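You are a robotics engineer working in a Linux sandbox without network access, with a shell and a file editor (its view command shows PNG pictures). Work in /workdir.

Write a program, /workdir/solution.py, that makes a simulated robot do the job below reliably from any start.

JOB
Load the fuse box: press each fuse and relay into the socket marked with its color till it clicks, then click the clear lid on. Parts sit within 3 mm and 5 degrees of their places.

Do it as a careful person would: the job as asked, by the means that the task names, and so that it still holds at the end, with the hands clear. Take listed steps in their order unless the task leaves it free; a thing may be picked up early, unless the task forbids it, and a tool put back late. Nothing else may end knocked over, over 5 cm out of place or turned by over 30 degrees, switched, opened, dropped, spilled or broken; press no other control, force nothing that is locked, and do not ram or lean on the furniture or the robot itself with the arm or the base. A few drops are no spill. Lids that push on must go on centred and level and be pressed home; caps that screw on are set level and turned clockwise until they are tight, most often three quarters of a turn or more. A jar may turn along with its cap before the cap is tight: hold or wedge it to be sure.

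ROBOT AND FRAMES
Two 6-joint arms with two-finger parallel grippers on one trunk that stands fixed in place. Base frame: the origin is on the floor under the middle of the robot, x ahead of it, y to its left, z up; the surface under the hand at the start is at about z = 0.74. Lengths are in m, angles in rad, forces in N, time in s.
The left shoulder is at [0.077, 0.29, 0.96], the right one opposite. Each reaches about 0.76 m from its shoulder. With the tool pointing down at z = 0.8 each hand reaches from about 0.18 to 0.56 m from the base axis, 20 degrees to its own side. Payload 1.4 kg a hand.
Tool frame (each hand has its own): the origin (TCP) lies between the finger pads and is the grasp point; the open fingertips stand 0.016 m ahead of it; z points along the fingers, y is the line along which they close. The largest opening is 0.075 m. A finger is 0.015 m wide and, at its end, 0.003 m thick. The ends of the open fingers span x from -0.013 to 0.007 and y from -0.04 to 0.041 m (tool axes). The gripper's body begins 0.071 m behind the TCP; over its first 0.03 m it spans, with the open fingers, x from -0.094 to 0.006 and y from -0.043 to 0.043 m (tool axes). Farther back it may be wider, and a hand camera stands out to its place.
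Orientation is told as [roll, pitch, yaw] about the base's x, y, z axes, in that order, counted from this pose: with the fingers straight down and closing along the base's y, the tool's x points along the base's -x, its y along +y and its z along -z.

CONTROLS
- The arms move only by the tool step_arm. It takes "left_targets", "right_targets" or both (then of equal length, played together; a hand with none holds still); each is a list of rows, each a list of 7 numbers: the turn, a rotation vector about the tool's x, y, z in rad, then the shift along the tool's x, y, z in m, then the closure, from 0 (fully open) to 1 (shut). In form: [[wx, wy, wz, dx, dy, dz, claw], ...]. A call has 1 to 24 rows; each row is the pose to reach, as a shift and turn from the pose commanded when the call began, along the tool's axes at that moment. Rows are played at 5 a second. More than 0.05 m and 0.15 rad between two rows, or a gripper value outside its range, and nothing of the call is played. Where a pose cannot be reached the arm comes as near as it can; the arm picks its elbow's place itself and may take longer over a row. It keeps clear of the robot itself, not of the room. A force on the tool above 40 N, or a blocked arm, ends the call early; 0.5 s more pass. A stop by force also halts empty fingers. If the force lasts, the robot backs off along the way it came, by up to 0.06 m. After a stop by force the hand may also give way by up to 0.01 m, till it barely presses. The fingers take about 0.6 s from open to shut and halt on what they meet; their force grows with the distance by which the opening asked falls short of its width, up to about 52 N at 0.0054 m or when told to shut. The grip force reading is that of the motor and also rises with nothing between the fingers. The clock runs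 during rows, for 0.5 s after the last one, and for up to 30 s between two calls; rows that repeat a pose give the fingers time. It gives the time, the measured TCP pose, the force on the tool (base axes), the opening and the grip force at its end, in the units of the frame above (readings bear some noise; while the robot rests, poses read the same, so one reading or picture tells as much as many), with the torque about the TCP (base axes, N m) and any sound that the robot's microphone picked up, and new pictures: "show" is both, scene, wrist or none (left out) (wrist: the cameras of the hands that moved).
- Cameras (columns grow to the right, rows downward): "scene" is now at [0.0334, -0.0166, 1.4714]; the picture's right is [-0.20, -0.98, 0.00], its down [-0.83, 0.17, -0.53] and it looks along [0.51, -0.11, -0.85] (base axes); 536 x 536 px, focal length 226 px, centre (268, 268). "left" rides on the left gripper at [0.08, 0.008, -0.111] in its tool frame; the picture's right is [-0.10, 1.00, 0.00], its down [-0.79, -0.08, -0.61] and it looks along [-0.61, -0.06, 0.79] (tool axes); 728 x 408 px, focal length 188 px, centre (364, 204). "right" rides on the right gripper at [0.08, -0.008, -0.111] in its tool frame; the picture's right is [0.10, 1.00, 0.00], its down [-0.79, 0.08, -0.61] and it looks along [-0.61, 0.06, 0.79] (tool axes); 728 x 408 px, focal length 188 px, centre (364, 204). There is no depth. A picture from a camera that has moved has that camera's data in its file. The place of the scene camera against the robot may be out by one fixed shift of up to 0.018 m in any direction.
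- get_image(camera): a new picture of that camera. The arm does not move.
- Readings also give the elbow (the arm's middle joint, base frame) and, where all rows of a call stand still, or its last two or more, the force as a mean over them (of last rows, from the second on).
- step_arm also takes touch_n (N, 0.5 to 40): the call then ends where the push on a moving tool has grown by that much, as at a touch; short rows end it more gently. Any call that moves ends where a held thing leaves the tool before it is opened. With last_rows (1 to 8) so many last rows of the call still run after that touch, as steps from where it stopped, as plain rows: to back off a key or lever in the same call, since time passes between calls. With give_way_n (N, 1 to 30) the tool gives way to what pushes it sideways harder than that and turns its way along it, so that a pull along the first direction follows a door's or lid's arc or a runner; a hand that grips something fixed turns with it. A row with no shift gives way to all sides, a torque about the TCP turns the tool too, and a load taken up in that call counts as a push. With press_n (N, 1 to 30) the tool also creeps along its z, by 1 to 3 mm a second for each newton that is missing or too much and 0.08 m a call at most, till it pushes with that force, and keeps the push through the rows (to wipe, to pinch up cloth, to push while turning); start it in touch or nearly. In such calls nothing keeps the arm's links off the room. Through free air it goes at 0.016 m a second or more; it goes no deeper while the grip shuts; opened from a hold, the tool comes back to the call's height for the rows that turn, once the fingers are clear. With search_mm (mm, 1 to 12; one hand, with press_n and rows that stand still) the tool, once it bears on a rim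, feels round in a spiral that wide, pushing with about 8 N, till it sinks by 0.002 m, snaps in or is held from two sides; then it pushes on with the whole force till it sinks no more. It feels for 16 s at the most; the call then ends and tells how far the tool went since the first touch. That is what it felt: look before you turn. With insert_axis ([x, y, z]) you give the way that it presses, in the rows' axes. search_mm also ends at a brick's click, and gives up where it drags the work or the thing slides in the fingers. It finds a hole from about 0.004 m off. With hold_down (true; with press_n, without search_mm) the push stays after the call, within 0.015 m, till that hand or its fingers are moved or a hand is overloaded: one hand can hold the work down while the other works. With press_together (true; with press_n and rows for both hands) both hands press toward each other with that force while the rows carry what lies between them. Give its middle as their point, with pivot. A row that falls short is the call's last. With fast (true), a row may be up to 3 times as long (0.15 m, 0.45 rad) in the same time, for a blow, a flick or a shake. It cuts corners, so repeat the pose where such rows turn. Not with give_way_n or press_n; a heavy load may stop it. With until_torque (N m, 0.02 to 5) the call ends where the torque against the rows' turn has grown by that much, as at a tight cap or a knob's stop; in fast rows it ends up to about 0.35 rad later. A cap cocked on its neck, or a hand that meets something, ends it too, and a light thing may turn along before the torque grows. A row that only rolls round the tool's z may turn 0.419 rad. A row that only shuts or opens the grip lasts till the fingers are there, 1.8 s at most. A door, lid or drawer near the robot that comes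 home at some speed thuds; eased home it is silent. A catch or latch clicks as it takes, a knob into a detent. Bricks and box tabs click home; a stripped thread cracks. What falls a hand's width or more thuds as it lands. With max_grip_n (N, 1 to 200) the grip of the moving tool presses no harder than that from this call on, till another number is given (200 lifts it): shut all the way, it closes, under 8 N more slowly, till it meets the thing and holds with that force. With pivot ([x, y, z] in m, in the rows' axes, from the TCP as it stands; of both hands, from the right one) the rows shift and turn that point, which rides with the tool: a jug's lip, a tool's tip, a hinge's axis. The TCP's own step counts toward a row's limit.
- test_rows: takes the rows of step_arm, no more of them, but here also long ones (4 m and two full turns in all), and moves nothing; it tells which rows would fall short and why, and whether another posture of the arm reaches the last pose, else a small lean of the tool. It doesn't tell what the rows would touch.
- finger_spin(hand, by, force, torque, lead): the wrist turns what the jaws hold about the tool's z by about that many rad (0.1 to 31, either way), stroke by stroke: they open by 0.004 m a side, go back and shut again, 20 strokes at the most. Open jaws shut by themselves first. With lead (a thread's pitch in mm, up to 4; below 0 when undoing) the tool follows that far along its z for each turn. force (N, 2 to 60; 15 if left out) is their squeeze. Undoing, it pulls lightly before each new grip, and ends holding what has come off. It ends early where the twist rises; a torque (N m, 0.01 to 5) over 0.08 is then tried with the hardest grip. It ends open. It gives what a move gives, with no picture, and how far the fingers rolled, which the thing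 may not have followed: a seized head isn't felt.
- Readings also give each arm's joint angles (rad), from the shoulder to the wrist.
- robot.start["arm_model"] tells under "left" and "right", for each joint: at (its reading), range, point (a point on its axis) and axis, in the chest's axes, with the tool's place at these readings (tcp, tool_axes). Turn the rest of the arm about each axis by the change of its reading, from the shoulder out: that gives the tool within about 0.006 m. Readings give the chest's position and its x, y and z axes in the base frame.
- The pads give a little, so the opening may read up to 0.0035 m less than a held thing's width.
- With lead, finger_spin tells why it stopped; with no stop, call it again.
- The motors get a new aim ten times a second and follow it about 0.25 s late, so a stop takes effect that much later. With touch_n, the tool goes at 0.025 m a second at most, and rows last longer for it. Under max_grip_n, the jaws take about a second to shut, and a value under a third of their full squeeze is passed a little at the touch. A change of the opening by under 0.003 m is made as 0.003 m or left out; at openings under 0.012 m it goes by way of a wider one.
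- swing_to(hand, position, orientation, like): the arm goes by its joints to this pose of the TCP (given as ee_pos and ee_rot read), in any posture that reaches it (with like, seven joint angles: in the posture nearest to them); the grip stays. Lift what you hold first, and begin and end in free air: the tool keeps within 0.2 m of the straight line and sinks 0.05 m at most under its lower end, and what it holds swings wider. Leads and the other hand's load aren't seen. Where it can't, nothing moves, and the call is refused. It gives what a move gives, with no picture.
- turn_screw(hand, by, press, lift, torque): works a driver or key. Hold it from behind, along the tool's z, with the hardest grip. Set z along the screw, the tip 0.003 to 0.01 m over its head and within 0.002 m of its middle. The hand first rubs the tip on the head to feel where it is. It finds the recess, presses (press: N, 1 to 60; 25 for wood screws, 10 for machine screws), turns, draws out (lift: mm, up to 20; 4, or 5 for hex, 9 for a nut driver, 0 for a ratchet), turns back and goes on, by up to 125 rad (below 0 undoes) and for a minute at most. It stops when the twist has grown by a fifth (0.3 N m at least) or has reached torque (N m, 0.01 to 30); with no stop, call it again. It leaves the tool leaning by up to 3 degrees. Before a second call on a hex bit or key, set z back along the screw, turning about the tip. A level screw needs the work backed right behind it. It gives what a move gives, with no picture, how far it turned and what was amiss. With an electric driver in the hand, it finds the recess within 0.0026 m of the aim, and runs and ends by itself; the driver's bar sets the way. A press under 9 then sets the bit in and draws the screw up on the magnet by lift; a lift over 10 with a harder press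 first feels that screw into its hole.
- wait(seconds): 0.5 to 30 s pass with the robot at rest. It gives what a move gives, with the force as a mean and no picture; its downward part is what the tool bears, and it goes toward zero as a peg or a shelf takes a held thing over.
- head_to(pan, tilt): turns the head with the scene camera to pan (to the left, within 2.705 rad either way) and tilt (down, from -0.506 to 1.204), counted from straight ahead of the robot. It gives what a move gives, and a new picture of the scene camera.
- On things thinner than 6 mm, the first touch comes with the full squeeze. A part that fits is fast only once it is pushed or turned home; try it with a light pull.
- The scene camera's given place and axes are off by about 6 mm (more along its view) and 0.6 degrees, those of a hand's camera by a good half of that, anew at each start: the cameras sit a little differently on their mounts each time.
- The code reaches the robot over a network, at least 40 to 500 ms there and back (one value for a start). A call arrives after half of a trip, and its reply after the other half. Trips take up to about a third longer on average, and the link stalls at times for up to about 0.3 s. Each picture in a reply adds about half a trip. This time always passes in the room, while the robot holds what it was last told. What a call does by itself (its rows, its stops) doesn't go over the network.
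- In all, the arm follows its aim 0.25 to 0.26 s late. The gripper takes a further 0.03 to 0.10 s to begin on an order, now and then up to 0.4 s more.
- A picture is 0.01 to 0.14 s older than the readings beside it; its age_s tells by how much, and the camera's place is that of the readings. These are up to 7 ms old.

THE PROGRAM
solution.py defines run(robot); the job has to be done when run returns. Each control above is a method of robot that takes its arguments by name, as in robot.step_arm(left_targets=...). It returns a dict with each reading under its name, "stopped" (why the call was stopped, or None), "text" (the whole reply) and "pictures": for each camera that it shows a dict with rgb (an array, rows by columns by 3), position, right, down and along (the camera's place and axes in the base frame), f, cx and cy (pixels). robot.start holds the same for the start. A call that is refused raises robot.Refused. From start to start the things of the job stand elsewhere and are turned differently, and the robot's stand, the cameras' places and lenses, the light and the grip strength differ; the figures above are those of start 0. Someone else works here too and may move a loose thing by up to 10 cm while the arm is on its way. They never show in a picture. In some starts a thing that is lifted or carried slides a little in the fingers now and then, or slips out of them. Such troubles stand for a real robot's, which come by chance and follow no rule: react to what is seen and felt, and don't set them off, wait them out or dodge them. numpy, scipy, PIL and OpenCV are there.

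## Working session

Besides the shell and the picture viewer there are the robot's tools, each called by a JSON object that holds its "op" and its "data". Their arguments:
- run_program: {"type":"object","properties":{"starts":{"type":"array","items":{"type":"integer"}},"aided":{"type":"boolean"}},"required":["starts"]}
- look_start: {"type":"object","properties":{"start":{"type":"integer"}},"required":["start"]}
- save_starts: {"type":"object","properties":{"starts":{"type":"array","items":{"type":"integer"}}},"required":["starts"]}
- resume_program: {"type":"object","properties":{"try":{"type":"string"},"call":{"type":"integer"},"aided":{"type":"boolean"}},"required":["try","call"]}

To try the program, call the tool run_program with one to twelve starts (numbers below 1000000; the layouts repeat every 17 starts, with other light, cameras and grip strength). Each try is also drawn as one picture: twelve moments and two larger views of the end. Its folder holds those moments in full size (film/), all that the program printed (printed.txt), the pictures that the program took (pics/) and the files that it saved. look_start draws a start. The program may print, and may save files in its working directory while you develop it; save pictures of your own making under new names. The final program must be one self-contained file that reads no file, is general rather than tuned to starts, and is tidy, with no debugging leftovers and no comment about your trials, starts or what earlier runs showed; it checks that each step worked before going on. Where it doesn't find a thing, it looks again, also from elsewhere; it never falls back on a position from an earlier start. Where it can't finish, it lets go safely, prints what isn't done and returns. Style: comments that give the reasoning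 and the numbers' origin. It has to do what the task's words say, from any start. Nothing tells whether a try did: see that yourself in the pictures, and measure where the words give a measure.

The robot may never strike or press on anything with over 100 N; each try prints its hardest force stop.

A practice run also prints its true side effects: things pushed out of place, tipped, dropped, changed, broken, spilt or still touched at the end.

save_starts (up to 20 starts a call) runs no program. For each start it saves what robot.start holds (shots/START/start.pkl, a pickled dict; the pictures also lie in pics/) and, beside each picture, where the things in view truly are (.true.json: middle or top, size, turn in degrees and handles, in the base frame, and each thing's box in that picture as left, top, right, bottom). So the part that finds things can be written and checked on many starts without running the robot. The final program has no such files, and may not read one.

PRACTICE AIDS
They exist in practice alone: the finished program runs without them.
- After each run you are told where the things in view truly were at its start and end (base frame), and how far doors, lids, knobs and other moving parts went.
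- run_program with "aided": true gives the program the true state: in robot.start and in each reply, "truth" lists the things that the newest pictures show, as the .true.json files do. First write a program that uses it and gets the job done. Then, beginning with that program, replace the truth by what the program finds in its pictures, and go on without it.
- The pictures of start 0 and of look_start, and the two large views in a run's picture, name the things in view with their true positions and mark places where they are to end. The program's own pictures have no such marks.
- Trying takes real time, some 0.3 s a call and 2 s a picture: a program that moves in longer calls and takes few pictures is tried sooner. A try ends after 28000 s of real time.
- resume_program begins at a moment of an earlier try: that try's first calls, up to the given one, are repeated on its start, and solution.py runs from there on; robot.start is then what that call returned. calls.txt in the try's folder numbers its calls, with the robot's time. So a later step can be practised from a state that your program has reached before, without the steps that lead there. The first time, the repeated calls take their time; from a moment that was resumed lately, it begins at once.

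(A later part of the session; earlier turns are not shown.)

```bash
cd /workdir; sed -n 50,88p src/20_equipment.py; cat src/35_parts.py src/37_lid.py
```

```text
    An edge is part of the outline when just one of its faces is turned to the camera.
    `contrast` is the expected colour step inward, or zero where it is to be read off.
    """

    def __init__(self, rows):
        self.rows = np.asarray(rows, float).reshape(-1, 6, 3)
        self.points, self.along, self.inward, self.face, self.other, self.contrast = self.rows.transpose(1, 0, 2)

    def __add__(self, more):
        return Edges(np.vstack([self.rows, more.rows]))

    def __getitem__(self, keep):
        return Edges(self.rows[keep])

    def outline(self, eye, rounding=0.0):
        """The edges of the outline, each moved to where the line of sight grazes it if it is rounded."""
        sight = eye - self.points
        edges = self[((sight * self.face).sum(1) > 0) != ((sight * self.other).sum(1) > 0)]
        normal = unit(np.cross(eye - edges.points, edges.along))
        edges.points += rounding * (edges.inward - normal * np.sign((normal * edges.inward).sum(1))[:, None])
        return edges


def line_edges(start, end, step, inward, face=UP, other=-UP, contrast=(0, 0, 0)):
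    """Edge points every `step` mm, leaving out the blurred corners."""
    start, end = np.array(start, float), np.array(end, float)
    length = norm(end - start)
    along, trim = (end - start) / length, min(0.18 * length, 3.5)
    return Edges([[(start + s * along) * MM, along, inward, face, other, contrast]
                  for s in np.linspace(trim, length - trim, max(2, round(length / step)))])


def mark_edges(x, y, z, step, contrast):
    """Edges of a rectangle printed on a level face."""
    ring = np.array([(x[0], y[0], z), (x[1], y[0], z), (x[1], y[1], z), (x[0], y[1], z)], float)
    return sum((line_edges(a, b, step, np.cross(UP, unit(b - a)), contrast=contrast)
                for a, b in zip(ring, np.roll(ring, -1, 0))), Edges([]))


# ---------------------------------------------------------------- finding the parts

SPOT_STEP = 0.005


def chroma(rgb):
    """Two log colour ratios, which shade and shadow leave nearly alone."""
    red, green, blue = np.moveaxis(np.log(np.asarray(rgb, np.float32) + 12), -1, 0)
    return np.stack([red - green, blue - (red + green) / 2], -1)


def backdrops():
    """Where colours other than the mat's belong. The stops round the panel are brown."""
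    marks = [(corners((-52, -35.4), (y - 12, y + 12), (-1, 0)), colour) for y, colour in zip(FUSE_ROWS, FUSE_COLOURS.values())]
    marks += [(corners((2.7, 50.4), (y - 18, y + 18), (-1, 0)), colour) for y, colour in zip(RELAY_ROWS, RELAY_COLOURS.values())]
    return [([(np.eye(4), Solid(piece, step=999))], colour) for piece, colour in marks + [
        (corners(*HOLDER), SURFACE_COLOURS["holder"]), (LEAFLET.points, PANEL_GREY),
        (corners((-79, 79), (-155, 155), (BOARD_Z, -34)), FUSE_COLOURS["brown"]),
        (corners((-68, 68), (-142, 142), (BOARD_Z, 0)), PANEL_GREY),
        (corners(*NAME_PLATE, (BOARD_Z - 1, BOARD_Z)), PANEL_GREY)]]


BACKDROPS, BOARD_ONLY = backdrops(), [(np.eye(4), Solid(corners(*BOARD), step=999))]


def colour_evidence(view, points):
    """How much the pixels at which bench points show speak for (+1) or against (-1) each part, and for bare "metal"."""
    rgb = sample(view.smooth, view.project(points))
    seen, eye = chroma(rgb) - view.cast.astype(np.float32), view.camera[:3, 3]
    # Surfaces keep their chroma to about 0.035; grain adds to that in the dark, clipping in the glare.
    glare = np.clip((rgb.max(1) - 200) / 45, 0, 1)
    spread = (0.035 + (0.07 + 0.15 * glare ** 4) * norm(seen)) ** 2 + (2.5 / (rgb.mean(-1) + 5)) ** 2

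    def likeness(colour, palest, deepest):
        full = chroma(colour)
        depth = np.clip(seen @ full / (full @ full + 1e-6), palest, deepest)
        return (1 + ((seen - depth[:, None] * full) ** 2).sum(1) / spread / 6) ** -3

    board, plain = np.isfinite(entries(eye, points, BOARD_ONLY, 0.001)), rgb.max(1) < 250
    backdrop = np.maximum(likeness(SURFACE_COLOURS["mat"], 0.8, 1.2), board * likeness(SURFACE_COLOURS["board"], 0.7, 1.3))
    for things, colour in BACKDROPS + [([(view.camera @ frame, solid) for frame, solid in view.hands], PANEL_GREY)]:
        there = np.isfinite(entries(eye, points, things, 0.002))
        if there.any():
            backdrop, plain = np.maximum(backdrop, there * likeness(colour, 0.7, 1.3)), plain & ~there
    # Gloss and print make a part look paler than it is. Shade is warm, which pales cold colours and tints grey.
    shade = 0.25 * np.clip((90 - rgb.max(1)) / 40, 0, 1)
    likes = {name: likeness(colour, 0.6 - 0.2 * glare - shade * (colour[0] < colour[2]), 1.4)
             for name, colour in (FUSE_COLOURS | RELAY_COLOURS).items()}
    likes["brown"] *= 1 - glare
    colourless, evidence = likeness(SURFACE_COLOURS["holder"], -0.1, 0.25), {}
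    del likes["white"], likes["horn"]
    for name, own in (likes | {"metal": colourless}).items():
        rival = np.max([backdrop] + [like for like in likes.values() if like is not own], 0)
        evidence[name] = (own - rival) / (own + rival + 0.01)
        if name in likes:
            evidence[name] -= 0.5 * colourless / (colourless + own + rival + 0.01) + 0.01 / (own + rival + colourless + 0.01)
    evidence["metal"] -= 0.01 / (colourless + rival + 0.01)
    evidence["white"] = np.minimum(evidence["metal"], (rgb.max(1) - 70) / 70)
    evidence["horn"] = np.minimum(evidence["metal"], 1 - 1.3 * glare)
    # The lid turns the mat or the board under it bluer by 0.1 to 0.2.
    bare = np.where(board, chroma(SURFACE_COLOURS["board"])[1], chroma(SURFACE_COLOURS["mat"])[1])
    evidence["clear"] = np.where(plain, np.tanh((seen[:, 1] - bare - 0.06) / 0.04), -0.3)
    return evidence


def sharpness(view, spots):
    """Pixels for each mm of table at the spots, 0 where they are hidden."""
    middle = view.project(spots)
    dx, dy = (view.project(spots + step) - middle for step in np.eye(3)[:2] * MM)
    scale = np.sqrt(np.abs(dx[:, 0] * dy[:, 1] - dx[:, 1] * dy[:, 0]))
    slant = unit(view.camera[:3, 3] - spots)[:, 2]
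    return scale * (slant > 0.45) * view.sees(spots, [(np.eye(4), FIXTURES), (np.eye(4), LEAFLET)])


def ring(polygon, count):
    """Homogeneous points round a polygon, so many to each side."""
    polygon = np.c_[polygon, np.ones(len(polygon))]
    return np.linspace(polygon, np.roll(polygon, -1, 0), count, endpoint=False, axis=1).reshape(-1, 4)


class Sighting:
    """A picture's surroundings of a part, redrawn as if the camera had looked straight at it."""

    SIZE = 96
    # The outline of a box that is seen from its (+, +, +) side.
    RING = ring([(1, 1, -1), (-1, 1, -1), (-1, 1, 1), (-1, -1, 1), (1, -1, 1), (1, -1, -1)], 6)

    def __init__(self, view, part, rough, things):
        self.part, self.eye, centre, square = part, view.camera[:3, 3], rough[:3, 3], (self.SIZE, self.SIZE)
        ahead, distance, step = unit(centre - self.eye), norm(centre - self.eye), 0.8 * MM
        right = unit(np.cross(view.camera[:3, 1], ahead))
        axes, focal = np.c_[right, np.cross(ahead, right), ahead], distance / step
        self.lens = np.array([[focal, 0, self.SIZE / 2], [0, focal, self.SIZE / 2], [0, 0, 1]]) @ inv(pose(axes, self.eye))[:3]
        v, u = grid(*[np.arange(self.SIZE) + 0.5 - self.SIZE / 2] * 2)
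        rays = np.c_[u * step, v * step, 0 * u + distance] @ axes.T
        # A pixel tells nothing if something lies in front of where the part would be.
        level = np.where(rays[:, 2] * ahead[2] > 0, ahead[2] * distance / (rays[:, 2] + 1e-12), 1)
        depth = np.minimum(np.clip(level, 1 - 35 * step / distance, 1), entries(self.eye, self.eye + rays, [(rough, part.body)]))
        points = self.eye + rays * depth[:, None]
        self.seen = view.sees(points, things, 0.0007).reshape(square)
        self.rgb = sample(view.smooth, view.project(points)).reshape(*square, 3)
        evidence = colour_evidence(view, points)
        self.own, self.metal = ((evidence[name].reshape(square) * self.seen).astype(np.float32) for name in (part.name, "metal"))
        # A part's colour ends at its outline, so a wide patch of that colour counts for half.
        patch = self.own - 0.5 * np.maximum(cv2.GaussianBlur(self.own, (0, 0), 12), 0)
        edges = edge_strength(self.rgb, 1.2)
        self.slope = np.sqrt(edges[..., 0] + edges[..., 2])
        ridges = edges * (self.seen / (ndimage.maximum_filter(self.slope, 5) ** 2 + 0.1 ** 2))[..., None]
        self.layers, self.blade_layers = (np.dstack([np.cumsum(layer, 1) - layer / 2, ridges]).astype(np.float32)
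                                          for layer in (patch, np.maximum(self.metal, 0)))
        self.step, self.blades = step, np.array([ring((pin[[4, 0, 1, 5]] + pin[[6, 2, 3, 7]]) / 2, 3) for pin in part.pins])
        self.weight = np.clip(view.focal * MM / ((centre - self.eye) @ view.camera[:3, 2]), 0, 1.5) ** 1.5

    def pixels(self, points):
        spot = points @ self.lens[:, :3].T + self.lens[:, 3]
        return spot[..., :2] / spot[..., 2:]

    def rate(self, poses, nudges=np.zeros(2), blades=False):
        """Colour evidence inside the outlines of the body and the blades, plus the edges on them.

        A relay's blades count only if asked for, as they would tie the fit to one of its lookalikes.
        """
        signs = np.where(np.einsum("nji,nj->ni", poses[:, :3, :3], self.eye - poses[:, :3, 3]) < 0, -1, 1)
        lenses, part = self.lens @ poses, self.part
        core = lenses * np.c_[signs * (part.half - part.rounding), np.ones(len(poses))][:, None]
        total = self.enclosed(self.layers, core, self.RING[None], -signs.prod(1), nudges, part.rounding / self.step)
        if part.kind == "fuse" or blades:
            total = total + 0.5 * self.enclosed(self.blade_layers, lenses, self.blades, -signs[:, 1], nudges, 0)
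        return self.weight * total

    @staticmethod
    def enclosed(layers, lenses, rings, sense, nudges, margin):
        """The first layer holds running sums, so a walk round a ring sums what is inside (Green's theorem)."""
        spots = (lenses.reshape(-1, 4) @ rings.reshape(-1, 4).T).reshape(len(lenses), 3, len(rings), -1).astype(np.float32)
        spots, sense = np.moveaxis(spots[:, :2] / spots[:, 2:], 1, -1), sense[:, None, None]
        if margin:
            along = unit(np.roll(spots, -1, 2) - spots)
            before = np.roll(along, 1, 2)
            mitre = (along + before) / np.maximum(1 + (along * before).sum(-1, keepdims=True), 1)
            spots = spots + margin * sense[..., None] * mitre[..., ::-1] * [1, -1]
        step = np.roll(spots, -1, 2) - spots
        values, (du, dv) = sample(layers, spots + step / 2 + nudges[..., None, None, :]), np.moveaxis(step, -1, 0)
        ridge = (values[..., 1] * dv * dv - values[..., 2] * du * dv + values[..., 3] * du * du) / (np.hypot(du, dv) + 1e-6)
        return (4 * ridge + sense * values[..., 0] * dv).sum((1, 2))

    def learn(self, poses):
        """Go by the colours that this very picture has inside and outside the outlines at some likely poses.

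        In a hand's shade a part takes on the tint of its surroundings, so its known colour says little.
        """
        inside = np.mean([self.covered(box) for box in apply(poses, self.part.body.box)], 0)
        traits = np.dstack([chroma(self.rgb) / 0.06, np.log(self.rgb.mean(2) + 12) / 0.1, *np.indices(inside.shape) / 12])
        known = self.seen & (np.indices(inside.shape) % 3 == 0).all(0)
        likes = []
        for zone in (inside > 0.93, inside < 0.03):
            apart = cdist(traits.reshape(-1, 5), traits[known & zone], "sqeuclidean")
            likes.append(((1 + apart / 6) ** -4).sum(1).reshape(inside.shape))
        evidence = self.seen * (likes[0] - likes[1]) / (likes[0] + likes[1] + 0.2)
        evidence = 0.6 * evidence + 0.4 * self.own * (self.part.name != "horn")
        self.layers[..., 0] = np.cumsum(evidence, 1) - evidence / 2

    def recentre(self, at, pixels):
        """Allow for an error of the camera's pose: shift the picture by about that many pixels to fit."""
        nudges = np.stack(grid(*[np.linspace(-2, 2, 17)] * 2), -1)
        best = nudges[np.argmax(self.rate(at[None], nudges * pixels) - 15 * self.weight * norm(nudges) ** 2)]
        self.lens[:2] += np.outer(best * pixels, self.lens[2])

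    def covered(self, points):
        mask = np.zeros(self.seen.shape, np.uint8)
        cv2.fillConvexPoly(mask, cv2.convexHull((16 * self.pixels(points) - 8).astype(np.int32)), 1, shift=4)
        return mask > 0

    def worth(self, at):
        """About what `rate` gives for a clear picture of the part at this pose."""
        return self.weight * (self.covered(apply(at, self.part.body.box)) & self.seen).sum()

    def printed(self, at):
        """Evidence for the print where a pose puts it: small marks, lighter or darker than the rest of their face."""
        total, bright = 0.0, self.part.ink * np.log(self.rgb + 12).mean(2)
        ink = bright - ndimage.grey_opening(bright, 9)       # shadows are wider than 9 pixels, so they drop out
        for zone, face in self.part.prints:
            middle = apply(at, zone).mean(0)
            inside, around = (self.covered(apply(at, points)) & self.seen for points in (zone, face))
            if unit(self.eye - middle) @ unit(middle - at[:3, 3]) > 0.3 and min(inside.sum(), (around & ~inside).sum()) > 15:
                total += inside.sum() * (np.clip((ink[inside].mean() - ink[around & ~inside].mean()) / 0.12, 0, 1) - 0.4)
        return self.weight * total

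    def pinned(self, at):
        """Evidence for the pins where a pose puts them: colourless, with edges along their sides."""
        part, eye = self.part, apply(inv(at), self.eye[None])[0]
        body, marked = self.covered(apply(at, part.body.box)), np.zeros(self.seen.shape, bool)
        for pin in part.pins:
            marked |= self.covered(apply(at, pin))
        free = self.seen & ~ndimage.binary_dilation(body, iterations=2)
        if eye[2] < -part.half[2]:
            free |= self.seen & ndimage.binary_erosion(body, iterations=2)
        dv, du = np.gradient(cv2.GaussianBlur(marked.astype(np.float32), (0, 0), 0.7))
        ridge = (self.layers[..., 1] * du * du + self.layers[..., 2] * du * dv + self.layers[..., 3] * dv * dv) / (np.hypot(du, dv) + 1e-6)
        signs = np.tanh(self.slope / 0.25) - 0.4 + np.where(body, 0, 0.4 * self.metal + 0.15)
        return self.weight * np.array([(signs * marked)[free].sum(), 4 * (ridge - 0.2 * np.hypot(du, dv))[free].sum()])

    def detail(self, at):
        return self.printed(at) + self.pinned(at).sum()


def best_views(place, size, views, things, most=6):
    """The pictures that show best what lies within some distance of a place."""
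    probes = place + corners((-1, 0, 1), (-1, 0, 1), (0.4,)) * size / MM
    scales = np.array([view.sees(probes, things).mean() ** 2 / max(apply(inv(view.camera), probes)[4, 2], 0.1)
                       / norm(view.camera[:3, 3] - probes[4]) for view in views])
    return [views[i] for i in np.argsort(-scales)[:most] if scales[i] > 0.1 * scales.max()]


def sightings(part, rough, views, things):
    return [Sighting(view, part, rough, things) for view in best_views(rough[:3, 3], np.median(part.half), views, things)]


def best_pose(seen, start, spread, **options):
    """The best resting pose within a spread (turns about, then shifts along the bench's axes) and its rating."""
    worth, box = sum(one.worth(start) for one in seen), seen[0].part.body.box * 0.85

    def placed(steps):
        moved = untwist(steps)
        return pose(moved[..., :3, :3] @ start[:3, :3], start[:3, 3] + moved[..., :3, 3])

    def score(steps):
        poses = placed(steps)
        points = apply(poses, box)
        lowest = (points[..., 2] - surface_height(points)).min(1) / MM
        # The body cannot sink into what it rests on, and it is seldom far above that.
        return sum(one.rate(poses) for one in seen) - worth * (0.06 * np.maximum(-lowest, 0) + 0.015 * np.maximum(lowest - 6, 0))

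    steps, value = maximise(score, np.zeros(6), np.diag(spread), **options)
    return placed(steps), value


def lay(part, at):
    """A pose squared up and set down on the surface under it."""
    axis = np.abs(at[2, :3]).argmax()
    up = at[:3, axis] * np.sign(at[2, axis])
    level = untwist(np.r_[unit(np.cross(up, UP)) * np.arccos(min(up[2], 1)), 0, 0, 0]) @ pose(at[:3, :3])
    height = -part.tip[0, 2] if part.kind == "lid" else part.half[axis]
    return shift([*at[:2, 3], surface_height(at[None, :3, 3])[0] + height]) @ level


def fit_part(part, place, views, things, slack):
    """How a part lies at about this place: its pose, how well that fits (up to 1) and how sure its direction is.

    `slack` is how far (pixels of a sighting) the pictures may disagree.
    """
    seen, size = sightings(part, shift(place), views, things), np.median(part.half)
    if not seen:
        return shift(place), 0.0, 0.0
    rests = {"fuse": [turn(0, np.pi / 2), turn(0, np.pi), turn(1, np.pi / 2)], "relay": [turn(0, np.pi / 2)]}
    tries = [best_pose(seen, lay(part, shift(place) @ rest), (0, 0, 2.5, size / 2, size / 2, 0), first=900, rounds=6, crowd=80, elite=7)
             for rest in rests[part.kind]]
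    # A part may lean on an edge or on another part, but that has to fit clearly better.
    starts = [best_pose(seen, start, np.r_[0.25, 0.25, 0.2, [size / 4] * 3], first=700, rounds=5, crowd=120)
              for start, _ in sorted(tries, key=lambda item: -item[1])[:2]]
    start = max(starts, key=lambda item: item[1])[0]
    seen = sightings(part, start, views, things) or seen
    for one in seen:
        one.recentre(start, slack)
    free, free_value = best_pose(seen, start, np.r_[[0.1] * 3, [size / 8] * 3], first=300, crowd=120)
    flat, flat_value = best_pose(seen, lay(part, free), (0, 0, 0.1, size / 8, size / 8, 0), first=100, rounds=5, crowd=60, elite=5)
    worth = sum(one.worth(free) for one in seen) + 300
    leaning = free_value - flat_value > 0.03 * worth
    at, lead = orient(part, free if leaning else flat, seen)
    return at, quality(at, seen) + min(0, max(free_value, flat_value) - sum(one.rate(at[None])[0] for one in seen)) / worth, lead


def fit_in_slot(part, slot, views, things, slack):
    """As `fit_part`, for a part that stands in a slot."""
    seen = sightings(part, slot, views, things)
    for one in seen:
        one.recentre(slot, slack)
    return slot, quality(slot, seen), np.inf


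def quality(at, seen):
    """Near 1 for a part that shows clearly at this pose, below 0.3 where it is not."""
    return sum(one.rate(at[None])[0] + 3 * one.printed(at) for one in seen) / (sum(one.worth(at) for one in seen) + 300)


def locate(part, places, views, things, slack):
    """The best fit at any of the places, or in a slot of the holder near one."""
    fits = [(None, 0.0, 0.0)]
    if part.kind == "lid":
        return sorted(fits + [find_lid(part, place, views, things) for place in places], key=lambda fit: -fit[1])
    for place in places:
        slots = [shift([x * MM, y * MM, HOLDER_Z * MM + part.half[2]]) for x, y in HOLDER_SLOTS[part.kind]]
        slots = [slot for slot in slots if norm(slot[:2, 3] - place[:2]) < 0.012]
        fits += [fit_in_slot(part, slot, views, things, slack) for slot in slots]
        # A brown fuse is seen so poorly on the brown holder that a free fit could go anywhere.
        if not slots or (part.name != "brown" and fits[-1][1] < 0.5):
            fits.append(fit_part(part, place, views, things, slack))
    fits = [fit for fit in fits if fit[0] is None or clearance(fit[0][None, :3, 3], things) > 0.001]
    return sorted(fits, key=lambda fit: -fit[1])


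def orient(part, at, seen):
    """Of the poses that look alike, the one that shows pins and print where they are, and its lead."""
    options = at @ part.lookalikes
    scores = np.array([sum(one.detail(option) for one in seen) for option in options])
    tips = apply(options, part.tip)[:, 0]
    slots = np.array(HOLDER_SLOTS[part.kind] + [part.socket[:2, 3] / MM]) * MM
    slotted = (norm(tips[:, None, :2] - slots).min(1) < 0.005) & (np.abs(options[:, 0, 0]) > 0.9) & (options[:, 2, 2] > 0.9)
    scores += np.where(slotted, 150, -1e3 * (tips[:, 2] < surface_height(tips) - 0.006))
    best = scores.argmax()
    return options[best], scores[best] - scores[options[:, :3, 2] @ options[best, :3, 2] < 0.5].max(initial=-1e3)


def candidates(parts, views, spots, things):
    """For each part, the few places among the spots at which its colour shows in most pictures."""
    sums, weights = np.zeros((len(parts), len(spots))), np.full(len(spots), 0.2)
    for view in views:
        weight = np.minimum(sharpness(view, spots), 1) ** 2
        near = np.flatnonzero(weight > 0.05)
        near = near[view.sees(spots[near], things)]
        if len(near):
            evidence = colour_evidence(view, spots[near])
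            sums[:, near] += weight[near] * (np.array([evidence[part.name] for part in parts]) + 1) / 2
            weights[near] += weight[near]
    places, cells = [], tuple(np.round((spots[:, :2] - spots[:, :2].min(0)) / SPOT_STEP).astype(int).T)
    for part, share in zip(parts, sums / weights):
        chart = np.zeros(np.max(cells, 1) + 1)
        chart[cells] = share
        share = ndimage.gaussian_filter(chart, 0.3 * np.median(part.solid.high - part.solid.low if part.kind == "lid" else 2 * part.half) / SPOT_STEP, mode="constant")[cells]
        slots = [norm(spots[:, :2] - np.array(slot) * MM).argmin() for slot in HOLDER_SLOTS[part.kind]]
        found = [i for i in slots if share[i] > 0.2 and surface_height(spots[None, i])[0] == HOLDER_Z * MM]
        # The holder has the brown fuse's colour all over, and the panel with its foot plate that of grey and white parts.
        share[(surface_height(spots) == HOLDER_Z * MM) | within(spots[:, :2], (-0.085, -0.16), (0.085, 0.16))] *= 0.5
        enough = max(0.6 * share.max(), 0.1)
        for _ in range(3):
            share[(norm(spots[:, None, :2] - spots[found, :2]) < 2 * part.solid.high[:2].max()).any(1)] = 0
            found += [share.argmax()] if share.max() > enough else []
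        places.append(spots[found])
    return places
# ---------------------------------------------------------------- exact poses from edges

def outlines(part, at, views, things):
    """For each picture that shows them: the view, the part's pose in its camera's frame, and a set of edges."""
    for view in views:
        thing = inv(view.camera) @ at
        for edges in part.outlines(inv(thing)[:3, 3]):
            edges = edges[view.sees(apply(at, edges.points), things, 0.0015)]
            if len(edges.rows) > 3:
                yield view, thing, edges


def polish(part, at, start, spread, views, things):
    """A pose that is right to a pixel or two, made exact; and the share of the part's edges that show there.

    `start` is the pose to be expected, and the rows of `spread` the standard twists by which that may be off.
    """
    images, prior = {view: view.rgb.astype(np.float32) for view in views}, np.linalg.inv(spread).T
    for reach in (3.0, 2.5, 2.0, 1.5, 1.5):
        rows, misfit, found = [prior], [-prior @ twist(inv(start) @ at)], [[False]]
        for view, thing, edges in outlines(part, at, views, things):
            offset, slope, clear = measure_edges(view, images[view], thing, edges, reach)
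            system = edge_system(offset, slope, clear, reach, 0.8)
            rows.append(system[0])
            misfit.append(system[1])
            found.append(clear & (np.abs(offset) < 1.2))
        at = at @ untwist(np.linalg.lstsq(np.vstack(rows), np.concatenate(misfit), rcond=None)[0])
    return at, np.concatenate(found).mean()


def fit_outline(part, start, spread, views, things):
    """As `polish`, for a part that may be some pixels off."""
    # The lid's long edges are matched coarsely first. It only tints what is behind it, so they are half as strong.
    stages, gain = (((2.5, 1), (1.2, 0.1)), 4) if part.kind == "lid" else (((1.2, 1),), 1)
    at = start
    for blur, scale in stages:
        shown = [(view, gain * edge_strength(view.rgb.astype(np.float32), blur), thing, edges)
                 for view, thing, edges in outlines(part, at, views, things)]
        if shown:
            at = at @ align_edges(shown, scale * spread.T @ spread)
    return polish(part, at, start, spread, views, things)


def find_lid(lid, place, views, things):
    """As `fit_part`, for the lid. Its handle is a bar that is darker than what lies round it, which gives the start."""
    middle = np.array([*place[:2], surface_height(place[None])[0] + 0.056])
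    views, darks = best_views(middle, 0.04, views, things), []
    if not views:
        return None, 0.0, 0.0
    for view in views:
        bright, width = np.log(view.smooth.mean(2) + 12), int(0.045 * view.focal / norm(view.camera[:3, 3] - middle))
        darks.append(cv2.GaussianBlur(np.minimum(ndimage.grey_closing(bright, width) - bright, 0.7), (0, 0), width / 12))
    probes, signs = corners((0,), (-44, -24, -16, -8, 0, 8, 16, 24, 44), (0,)), np.array([-1.5] + [1] * 7 + [-1.5])

    def placed(steps):
        return shift(middle + steps[..., :3]) @ turn(2, steps[..., 3]) @ turn(0, steps[..., 4])

    def darkness(steps):
        values = np.array([sample(dark, view.project(apply(placed(steps), probes)))[..., 0] @ signs for view, dark in zip(views, darks)])
        return values.mean(0) + values.min(0) / 2 - 0.05 * (steps[:, 4] / 0.1) ** 2 - 0.05 * (steps[:, 2] / 0.015) ** 2

    start = placed(maximise(darkness, np.zeros(5), np.diag([0.03, 0.03, 0.014, 2, 0.08]), first=20000, rounds=10)[0])
    return *fit_outline(lid, start, np.diag([0.06, 0.08, 0.05, 0.002, 0.003, 0.003]), views, things), np.inf
```

```bash
cd /workdir; cat src/40_calibration.py src/50_motion.py
```

```text
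# ---------------------------------------------------------------- where everything truly is

SIDES = ("left", "right")


class Calibration:
    """Kalman filter over the arms' errors and the places of the bench and the panel.

    The readings come from the motors, so each true joint angle is taken as the reading plus
    an offset, a sag with the gravity torque, play that gravity takes up, play that trails the
    last motion, and a small rest that changes as the joint moves. Every picture corrects all
    of it from the edges of the panel's marks, the board and the fingers.
    """

    OFFSET, SAG, DROOP, TRAIL, MOUNT, REST, FOOT = (np.arange(6) + 6 * k for k in range(7))
    ARM = {"left": 0, "right": 42}
    BENCH, PANEL = np.arange(6) + 84, np.arange(6) + 90
    REST_SIGMA = np.array([2.0, 1.5, 1.5, 1.5, 2.0, 2.5]) * 1e-3
    PANEL_SIGMA = np.array([1e-4, 1e-4, 0.004, 0.0006, 0.0006, 1e-5])      # it is loose between stops

    def __init__(self, mounts, bench):
        arm = np.r_[[0.035] * 6, 1e-4, 0.003, 0.005, 0.02, 0.02, 0.02, 1e-4, 1e-4, 1e-4, [0.004] * 3,
                    [0.003] * 6, [0.006] * 3, [0.003, 0.003, 0.005], self.REST_SIGMA, [0.005] * 3, [0.004] * 3]
        self.sigma = np.r_[arm, arm, 0.001, 0.001, 0.06, 0.04, 0.09, 0.002, self.PANEL_SIGMA]
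        self.state, self.covariance = np.zeros(len(self.sigma)), np.diag(self.sigma ** 2)
        self.mounts, self.rough_bench = mounts, bench
        self.q, self.trail = {}, {side: np.zeros(6) for side in SIDES}

    def follow(self, side, q):
        """Take up new joint readings."""
        travel = q - self.q.get(side, q)
        self.q[side] = q
        self.trail[side] = np.clip(self.trail[side] + travel / 0.004, -1, 1)
        self.fade(self.REST + self.ARM[side], np.exp(-np.abs(travel) / 0.1 - np.abs(travel).max() / 0.5))

    def fade(self, index, keep):
        """Let some of the state drift back toward its first, unknown condition."""
        scale = np.ones(len(self.state))
        scale[index] = keep
        self.state *= scale
        self.covariance = self.covariance * np.outer(scale, scale) + np.diag((1 - scale ** 2) * self.sigma ** 2)

    def joint_errors(self, side, q, trail, state):
        arm, load = state[..., self.ARM[side]:], gravity_load(q)
        return (arm[..., self.OFFSET] + arm[..., self.SAG] * load + arm[..., self.DROOP] * np.tanh(load / 0.1)
                + arm[..., self.TRAIL] * trail + arm[..., self.REST])

    def frames(self, state=None):
        """Poses of the hands, the cameras and the panel in the bench frame."""
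        state = self.state if state is None else state
        base = inv(self.rough_bench @ untwist(state[..., self.BENCH]))
        out = {"base": base, "bench": np.broadcast_to(np.eye(4), base.shape), "panel": untwist(state[..., self.PANEL])}
        for side, q in self.q.items():
            out[side + " base"] = (base @ shift(ARM_BASE[side]) @ untwist(state[..., self.FOOT + self.ARM[side]])
                                   @ shift(-ARM_BASE[side]))
            out[side] = out[side + " base"] @ forward(side, q + self.joint_errors(side, q, self.trail[side], state))
            out[side + " camera"] = out[side] @ self.mounts[side] @ untwist(state[..., self.MOUNT + self.ARM[side]])
        return out

    def relative(self, viewer, names, state):
        """Poses of frames as another frame sees them, with their twists' change with the state."""
        frames, out = self.frames(state + 1e-6 * np.vstack([0 * state, np.eye(len(state))])), {}
        for name in names:
            poses = inv(frames[viewer]) @ frames[name]
            change = inv(poses[0]) @ poses[1:]
            out[name] = poses[0], np.c_[change[:, 2, 1], change[:, 0, 2], change[:, 1, 0], change[:, :3, 3]].T / 1e-6
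        return out

    def solve(self, state, rows, misfit):
        """One Gauss-Newton step from `state` for measurements scaled to unit noise."""
        gain = self.covariance @ rows.T
        gain = np.linalg.solve(rows @ gain + np.eye(len(rows)), gain.T).T
        return self.state + gain @ (misfit + rows @ (state - self.state)), self.covariance - gain @ rows @ self.covariance

    def pulled(self, viewer, name, target):
        """The state that most cheaply shows a frame at a target pose; a start for the edge fit."""
        state, weight = self.state, 1 / np.array([0.002] * 3 + [0.0001] * 3)
        for _ in range(3):
            thing, change = self.relative(viewer, [name], state)[name]
            state, _ = self.solve(state, weight[:, None] * change, weight * twist(inv(thing) @ target))
        return state

    def spread(self, viewer, name):
        """A frame's pose as another frame sees it, and the covariance of its twist."""
        thing, change = self.relative(viewer, [name], self.state)[name]
        return thing, change @ self.covariance @ change.T + 1e-10 * np.eye(6)

    def fit(self, views, state, shown, noise):
        """Fit the state to edges in pictures from one camera pose. `shown` names each frame's edges.

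        Returns the share of each frame's edges that lie where they belong, and keeps the
        result if that is enough for one of them.
        """
        images, found = [view.rgb.astype(np.float32) for view in views], {}
        for reach in (2.5, 2.0, 1.5, 1.5):
            rows, misfit = [np.zeros((1, len(state)))], [[0.0]]
            for name, (thing, change) in self.relative(views[0].side + " camera", shown, state).items():
                offset, slope, clear = (np.concatenate(column) for column in zip(
                    *[measure_edges(view, image, thing, shown[name], reach) for view, image in zip(views, images)]))
                found[name] = np.mean(clear & (np.abs(offset) < 0.8))
                system = edge_system(offset, slope, clear, reach, noise)
                rows.append(system[0] @ change)
                misfit.append(system[1])
            state, covariance = self.solve(state, np.vstack(rows), np.concatenate(misfit))
        if max(found.values(), default=0) < 0.45:
            return {}
        self.state, self.covariance = state, (covariance + covariance.T) / 2
        return found

    def fit_fingers(self, views):
        """Find how a camera sits on its mount: its open fingers are all that stays put in its pictures."""
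        side = views[0].side
        strength = np.median([edge_strength(view.rgb.astype(np.float32), 1.2) for view in views], axis=0)
        hand, covariance = self.spread(side + " camera", side)
        hand = hand @ align_edges([(views[0], strength, hand, FINGER_EDGES)], 2 * covariance)
        return self.fit(views, self.pulled(side + " camera", side, hand), {side: FINGER_EDGES}, 1.5)

    def correct(self, view, things):
        """Correct the state from the panel and the bench in a picture."""
        camera, image, state = view.side + " camera", view.rgb.astype(np.float32), self.state

        def visible(name, edges):
            frames = self.frames(state)
            view.camera = frames[camera]
            edges = edges.outline((inv(frames[name]) @ view.camera)[:3, 3])
            return edges[view.sees(apply(frames[name], edges.points), things)]

        bench_edges = visible("bench", BENCH_EDGES)
        panel, (bench, covariance) = find_panel(view, image, *self.spread(camera, "panel"), things), self.spread(camera, "bench")
        if panel is not None:
            state = self.pulled(camera, "panel", panel)
        elif np.sqrt(covariance[3:, 3:].trace()) > 0.015:
            return {}                    # too unsure to tell one edge from the next
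        elif len(bench_edges.rows) > 30:
            state = self.pulled(camera, "bench", bench @ align_edges([(view, edge_strength(image, 1.2), bench, bench_edges)], covariance))
        shown = {"panel": visible("panel", PANEL_EDGES), "bench": visible("bench", BENCH_EDGES)}
        # Edges are good to about 0.3 pixels, but neighbours err together.
        return self.fit([view], state, {name: edges for name, edges in shown.items() if len(edges.rows) > 15}, 0.8)
# ---------------------------------------------------------------- moving the arms

PICK_RISE, STAND_OFF, RELEASE = 0.035, 0.045, 0.004


class Setback(Exception):
    """A step did not work out; the caller looks again and tries anew."""


TROUBLES = (Setback, ValueError, IndexError, cv2.error)       # the last three: a fit breaks down on a bad picture


def other(side):
    return SIDES[side == "left"]


def reported_pose(reply, side):
    return pose(Rotation.from_euler("xyz", reply[side + "_ee_rot"]).as_matrix(), reply[side + "_ee_pos"]) @ TOOL_DOWN


class Hand:
    """What is known of one arm besides its calibration."""

    # Friction makes each joint stop this far (rad) short of its aim, whichever way it moves; more for each N m that it bears.
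    DEAD_BAND, BAND_PER_LOAD = np.array([4.0, 4.5, 8.5, 11.0, 8.0, 6.5]) * 1e-3, np.array([0, 1.2e-3, 0, 0, 0, 0])
    STIFFNESS = np.array([80.0, 80.0, 80.0, 10.0, 10.0, 10.0])       # N m for each rad of lead, from the force readings
    MOST_LAG = 0.11                       # the robot drops, without a word, an aim that lies 0.12 m from the tool

    def __init__(self):
        self.aim, self.sure = None, False  # the commanded pose, and whether the robot has been told it in full
        self.heading = np.zeros(6)        # the way each joint was last driven, -1 to 1
        self.trim = np.zeros(6)           # what the joints have lately fallen short by, besides friction
        self.claw, self.push = 0.0, 0.0   # the closure and the downward push (N) last asked for
        self.opening, self.joints = FULL_OPENING, None
        self.held, self.cast = None, np.zeros(2)      # the part in it; its camera's colour cast


class Rig:
    """Both arms, moved in true poses of the bench frame and kept clear of what is known to be there."""

    PARKED = {"left": np.array([0.1, -0.15, 1.75, 1.35, 0, 0]), "right": np.array([-0.1, -0.15, 1.75, 1.35, 0, 0])}
    TRAVEL_MARGIN = 0.012

    def __init__(self, robot):
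        self.robot, self.hands, self.loose, mounts = robot, {side: Hand() for side in SIDES}, [], {}
        for side in SIDES:
            picture = robot.start["pictures"][side]
            axes = Rotation.from_matrix(np.c_[picture["right"], picture["down"], picture["along"]]).as_matrix()
            mounts[side] = inv(reported_pose(robot.start, side)) @ pose(axes, picture["position"])
        # The search for the panel starts from the middle of the table in front of the robot.
        self.calibration = Calibration(mounts, shift([0.5, -0.12, 0.74 - MAT_Z * MM]))
        self.unseen = [(np.eye(4), Solid(corners((-900, 900), (-1500, 1500), (-300, 50)), step=9999))]
        self.subject = None               # the part last reached for, to which a click belongs
        self.absorb(robot.start)

    def absorb(self, reply):
        for side, hand in self.hands.items():
            self.calibration.follow(side, inverse(side, reported_pose(reply, side)))
            hand.opening, hand.joints = reply[side + "_width"], reply[side + "_joint angles"]
        self.frames = self.calibration.frames()
        return self.listen(reply)

    def listen(self, reply):
        if self.subject and any(sound in str(reply.get("heard")) for sound in ("snap", "click")):
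            self.subject.clicked = True
        return reply

    # ---- true angles and readings

    def angles(self, side, tool=None):
        """True joint angles for tool poses, or for the present one."""
        return inverse(side, inv(self.frames[side + " base"]) @ (self.frames[side] if tool is None else tool))

    def tool(self, side, angles):
        return self.frames[side + " base"] @ forward(side, angles)

    def readings(self, side, angles):
        """What the motors will read when the joints truly stand at these angles."""
        calibration = self.calibration
        trail = np.clip(calibration.trail[side] + (angles - self.angles(side)) / 0.004, -1, 1)
        return angles - calibration.joint_errors(side, angles, trail, calibration.state)

    def room(self, side, tool):
        """Joint travel left at tool poses, less what the friction lead takes."""
        angles = self.angles(side, tool)
        offset = self.calibration.state[Calibration.OFFSET + Calibration.ARM[side]]
        return np.minimum(joint_room(angles), joint_room(angles - offset) - 0.025)

    # ---- obstacles

    def arm_shapes(self, side, loaded=True):
        hand, base = self.hands[side], self.frames[side + " base"]
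        shapes = [(self.frames[side], hand_shape(hand.opening))]
        if hand.held and loaded:
            shapes.append((self.frames[side] @ hand.held.pose, hand.held.solid))
        joints = [ARM_BASE[side]] + arm_points(side, self.angles(side))
        for a, b in zip(joints, joints[1:3]):
            across = unit(np.cross(UP, joints[3] - joints[0]))
            shapes.append((base @ pose(np.c_[np.cross(across, unit(b - a)), across, unit(b - a)], a), LINK))
        return shapes

    def resting(self, but=()):
        held = [hand.held for hand in self.hands.values()]
        return [(thing.pose, thing.solid) for thing in self.loose
                if thing.pose is not None and thing not in held and thing not in but]

    def scenery(self, but=()):
        fixed = [(np.eye(4), solid) for solid in (MAT, FIXTURES, LEAFLET)] + [(self.frames["base"], ROOM)]
        return fixed + self.unseen + self.resting(but)

    def occluders(self, but=()):
        """What can hide a thing from a camera, besides the arms."""
        carried = [(self.frames[side] @ hand.held.pose, hand.held.body)
                   for side, hand in self.hands.items() if hand.held and hand.held not in but]
        return [(np.eye(4), FIXTURES), (np.eye(4), LEAFLET)] + self.resting(but) + carried

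    def gaps(self, side, angles, things=None, limit=0.03):
        """Clearance of the arm, with what it holds, at each of a stack of true angles."""
        if things is None:
            # The robot keeps its arms apart by their readings, which are some centimetres off.
            return np.minimum(self.gaps(side, angles, self.scenery()),
                              self.gaps(side, angles, self.arm_shapes(other(side)), 0.05) - 0.02)
        hand, tools = self.hands[side], self.tool(side, angles)
        gaps = separation(tools, hand_shape(hand.opening), things, limit)
        if hand.held:
            gaps = np.minimum(gaps, separation(tools @ hand.held.pose, hand.held.solid, things, limit))
        elbow, wrist, _ = arm_points(side, angles)
        forearm = apply(self.frames[side + " base"], np.linspace(elbow, wrist, 6, axis=1))
        return np.minimum(gaps, clearance(forearm, things, LINK_RADIUS + limit) - LINK_RADIUS)

    def route(self, side, goal):
        """Corners of a clear path in joint space, from a lazily checked road map; or None."""
        start, lever = self.angles(side), np.array([0.5, 0.5, 0.4, 0.25, 0.2, 0.12])
        end_gaps = self.gaps(side, np.array([start, goal]))

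        def spare(points):
            # An end that is itself close to something may be left and reached all the same.
            need = np.minimum(*[gap - 0.001 + 0.08 * np.abs(points - end) @ lever for gap, end in zip(end_gaps, (start, goal))])
            return self.gaps(side, points) - np.minimum(need, self.TRAVEL_MARGIN)

        def passable(a, b):
            return spare(np.linspace(a, b, 3 + int(np.abs(b - a) @ lever / 0.012))).min() > 0

        if passable(start, goal):
            return np.array([start, goal])
        for count in (60, 250):
            ends = self.tool(side, np.array([start, goal]))
            raised = self.angles(side, np.concatenate([shift(UP * h) @ ends for h in (0.03, 0.07, 0.13)]
                                                      + [ends @ shift(-UP * h) for h in (0.04, 0.1)]))
            mixes = RANDOM.dirichlet([0.6, 0.6, 0.4], count) @ np.array([start, goal, self.PARKED[side]])
            nearby = np.tile([start, goal], (count // 5, 1)) + RANDOM.normal(size=(count // 5 * 2, 6)) * 0.025 / lever
            nodes = np.vstack([raised, self.PARKED[side], nearby, mixes + RANDOM.normal(size=(count, 6)) * 0.2])
            nodes = nodes[joint_room(nodes) > 0.09]
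            nodes = np.vstack([start, goal, nodes[spare(nodes) > 0.5 * self.TRAVEL_MARGIN]])
            cost = norm((nodes[:, None] - nodes) * lever) + 0.02
            checked = set()
            for _ in range(count):
                distance, back = dijkstra(cost, indices=0, return_predecessors=True)
                if np.isinf(distance[1]):
                    break
                path = [1]
                while path[-1]:
                    path.append(back[path[-1]])
                for i, j in zip(path, path[1:]):
                    if (i, j) not in checked and not passable(nodes[i], nodes[j]):
                        cost[i, j] = cost[j, i] = np.inf
                        break
                    checked.add((i, j))
                else:
                    return nodes[path[::-1]]
        return None

    # ---- commands

    def know_aim(self, side):
        """Rows count from the commanded pose, which a stop changes. A swing to where the hand is makes it known again."""
        hand = self.hands[side]
        if hand.aim is None:
            hand.aim, hand.sure, hand.heading, hand.push = forward(side, self.calibration.q[side]), False, np.zeros(6), 0.0
        if not hand.sure:
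            angles = Rotation.from_matrix((hand.aim @ TOOL_DOWN)[:3, :3]).as_euler("xyz")
            with contextlib.suppress(self.robot.Refused):        # close by the other hand; the next move tries again
                self.absorb(self.robot.swing_to(hand=side, position=hand.aim[:3, 3].tolist(), orientation=angles.tolist(),
                                                like=list(hand.joints)))
                hand.sure = True

    def send(self, side, aims, claw=None, **options):
        """Command poses in the readings' frame, with rows in between where they lie too far apart.

        Returns whether all were played; a stop ends it early.
        """
        hand, poses = self.hands[side], []
        for before, aim in zip([hand.aim, *aims], aims):
            step = twist(inv(before) @ aim)
            poses += list(self.straight(before, aim, 2 + int(max(norm(step[:3]) / 0.145, norm(step[3:]) / 0.048)))[1:])
        hand.claw = float(hand.claw if claw is None else claw)
        for i in range(0, len(poses), 24):
            rows = [[*twist(inv(hand.aim) @ aim).tolist(), hand.claw] for aim in poses[i:i + 24]]
            try:
                reply = self.absorb(self.robot.step_arm(**{side + "_targets": rows}, **options))
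            except self.robot.Refused as refusal:
                raise Setback(f"a move of the {side} arm was refused: {refusal}") from refusal
            hand.aim = poses[i + len(rows) - 1]
            stopped = reply["stopped"] or any(words in reply["text"] for words in ("out of reach", "commanded pose"))
            if stopped or "press_n" in options:
                for either in self.hands.values():               # the arm that stood still is affected as well
                    either.aim = None
            self.check_holds()
            if stopped:
                return False
        return True

    def check_holds(self):
        """Fingers that have come together have lost their part. It is taken to lie under them till it is seen again."""
        for side, hand in self.hands.items():
            if hand.held and hand.opening < 0.002:
                part, hand.held = hand.held, None
                part.pose = lay(part, self.frames[side] @ part.pose)
                raise Setback(f"the {part} slipped out of the {side} hand")

    def follow(self, side, path, pace=1.0, push=0.0):
        """Move through true joint angles, each joint aiming ahead by its dead band.

        `pace` is the share of the top speed. The end is eased so that no joint overshoots.
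        `push` (N) adds the lead that makes the tool press straight down that much harder.
        """
        self.know_aim(side)
        hand, now = self.hands[side], self.calibration.q[side]
        path = np.vstack([np.linspace(a, b, 8, endpoint=False) for a, b in zip(path, path[1:])] + [path[-1]])
        tools = forward(side, path)
        steps = np.array([twist(step) for step in inv(tools[:-1]) @ tools[1:]])
        # A row may be 0.15 rad and 0.05 m long; a third of that is left for the lead.
        length = np.r_[0, np.cumsum(np.maximum(norm(steps[:, :3]) / 0.105, norm(steps[:, 3:]) / 0.032) / pace + 1e-9)]
        speed = np.r_[0.4, np.ones(int(length[-1])), 0.45, 0.15]
        stations = np.cumsum(speed) / speed.sum() * length[-1]
        goals = self.readings(side, np.stack([np.interp(stations, length, column) for column in path.T], -1))
        aims, heading = [], 0.7 * hand.heading
        for before, goal, force in zip(np.vstack([now, goals]), goals, np.interp(range(len(goals)), (-1, 2), (hand.push, push))):
            heading = np.clip(heading + (goal - before) / 0.0005, -1, 1)
            aim = goal + hand.trim + heading * (hand.DEAD_BAND + hand.BAND_PER_LOAD * np.abs(gravity_load(goal)))
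            if force:
                lead = -jacobian(side, goal)[5] * force / hand.STIFFNESS
                lag = norm((forward(side, aim + lead) - forward(side, now))[:3, 3])
                aim += lead * min(1, hand.MOST_LAG / lag)
            aims.append(np.clip(aim, JOINT_LOW - [0, 0, 0.1, 0, 0, 0] + 0.003, JOINT_HIGH - 0.003))
        hand.heading, hand.push = heading, push
        return self.send(side, forward(side, np.array(aims)))

    def travel(self, side, goal):
        """Go to true joint angles by a clear path."""
        path = self.route(side, goal)
        if path is None:
            raise Setback(f"no clear path for the {side} arm")
        self.hands[side].trim /= 2        # it holds only for postures like the last one
        if not self.follow(side, path):
            raise Setback(f"the {side} arm was stopped on its way")

    def straight(self, start, goal, count=8):
        """Tool poses along a straight line."""
        return start @ untwist(np.linspace(0, 1, count)[:, None] * twist(inv(start) @ goal))

    def slide(self, side, goal, pace=0.4, push=0.0):
        """Move the tool along a straight line."""
        return self.follow(side, self.angles(side, self.straight(self.frames[side], goal)), pace, push)

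    def settle(self, side, goal, tolerance=(0.001, 0.001, 0.0015), tries=4):
        """Slide to a pose and correct until the TCP, or the held part's pins, are within a tolerance along the bench's axes."""
        hand = self.hands[side]
        points = apply(hand.held.pose, np.vstack(hand.held.pins)) if hand.held else np.zeros((1, 3))
        for _ in range(tries):
            if not self.slide(side, goal, 0.3):
                raise Setback(f"the {side} hand met something")
            # Misses of the joints that nearly cancel at the tool are mostly chance, so they are damped out.
            effect = jacobian(side, self.angles(side)) * np.repeat([0.15, 1], 3)[:, None]
            miss = effect.T @ effect @ (self.angles(side, goal) - self.angles(side))
            hand.trim = np.clip(hand.trim + 0.6 * np.linalg.solve(effect.T @ effect + 0.002 * np.eye(6), miss), -0.03, 0.03)
            if (np.abs(apply(self.frames[side] - goal, points)) < tolerance).all():
                break

    def grip(self, side, opening, force=200):
        """Set the fingers; 0 shuts them on what is between them."""
        self.know_aim(side)
        self.send(side, [self.hands[side].aim], np.clip(1 - opening / FULL_OPENING, 0, 1), max_grip_n=force)

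    def feel_in(self, side):
        """Let the arm's own spiral search seat what stands on a socket's rim."""
        self.know_aim(side)
        down = -self.frames[side][2, :3]
        self.send(side, [self.hands[side].aim] * 2, press_n=8, search_mm=3, insert_axis=down.tolist())
        self.know_aim(side)

    def let_go(self, side, stroke=RELEASE):
        """Open the fingers a little; the part's pose is a bench pose again."""
        hand = self.hands[side]
        part, hand.held = hand.held, None
        if part:
            part.pose = self.frames[side] @ part.pose
        self.grip(side, hand.opening + 0.001 + 2 * stroke)

    def rise(self, side, height=PICK_RISE):
        return self.slide(side, shift(UP * height) @ self.frames[side], 0.3)

    def withdraw(self, side):
        """Draw a hand away from what is round it: straight up, or an empty one back along its fingers if that is clearer."""
        here = self.frames[side]
        ways = [self.straight(here, goal, 4)[1:] for goal in (shift(UP * PICK_RISE) @ here, here @ shift(-UP * STAND_OFF))]
        merits = [self.gaps(side, self.angles(side, way)).mean() + 0.2 * min(self.room(side, way).min(), 0) for way in ways]
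        self.slide(side, ways[0 if self.hands[side].held else int(np.argmax(merits))][-1], 0.3)

    # ---- looking

    def hands_in_view(self, side):
        shapes = [(self.frames[side], hand_shape(self.hands[side].opening, 2))] + self.arm_shapes(other(side), False)
        return [(inv(self.frames[side + " camera"]) @ frame, solid) for frame, solid in shapes]

    def look(self, side):
        """Take a picture with one hand's camera, and let it correct the calibration."""
        view = View(self.listen(self.robot.get_image(camera=side))["pictures"][side], side)
        view.hands, view.cast = self.hands_in_view(side), self.hands[side].cast
        view.found = self.calibration.correct(view, self.occluders())
        self.frames = self.calibration.frames()
        view.camera, view.hands = self.frames[side + " camera"], self.hands_in_view(side)
        return view

    def viewpoints(self, side, targets, distance, elevation=(40, 90), count=3000, keep=150):
        """True angles and camera poses of clear places from which a target shows beside the fingers."""
        targets = np.atleast_2d(targets)[RANDOM.integers(len(np.atleast_2d(targets)), size=count)]
        rise, bearing = RANDOM.uniform(*elevation, count) * DEG, RANDOM.uniform(-np.pi, np.pi, count)
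        sight = turn(2, bearing) @ turn(1, np.pi / 2 + rise) @ turn(2, RANDOM.uniform(-np.pi, np.pi, count))
        # The fingers fill the picture's lower half; the target is put 15 to 38 degrees above the middle.
        aside = turn(1, RANDOM.uniform(-25, 25, count) * DEG) @ turn(0, -RANDOM.uniform(15, 38, count) * DEG)
        cameras = shift(targets) @ sight @ shift(-RANDOM.uniform(*distance, count)[:, None] * UP) @ aside
        tools = cameras @ inv(self.frames[side + " camera"]) @ self.frames[side]
        good = np.flatnonzero(self.room(side, tools) > 0.08)[:keep]
        angles = self.angles(side, tools[good])
        clear = self.gaps(side, angles) > 1.3 * self.TRAVEL_MARGIN
        return angles[clear], cameras[good][clear]
```

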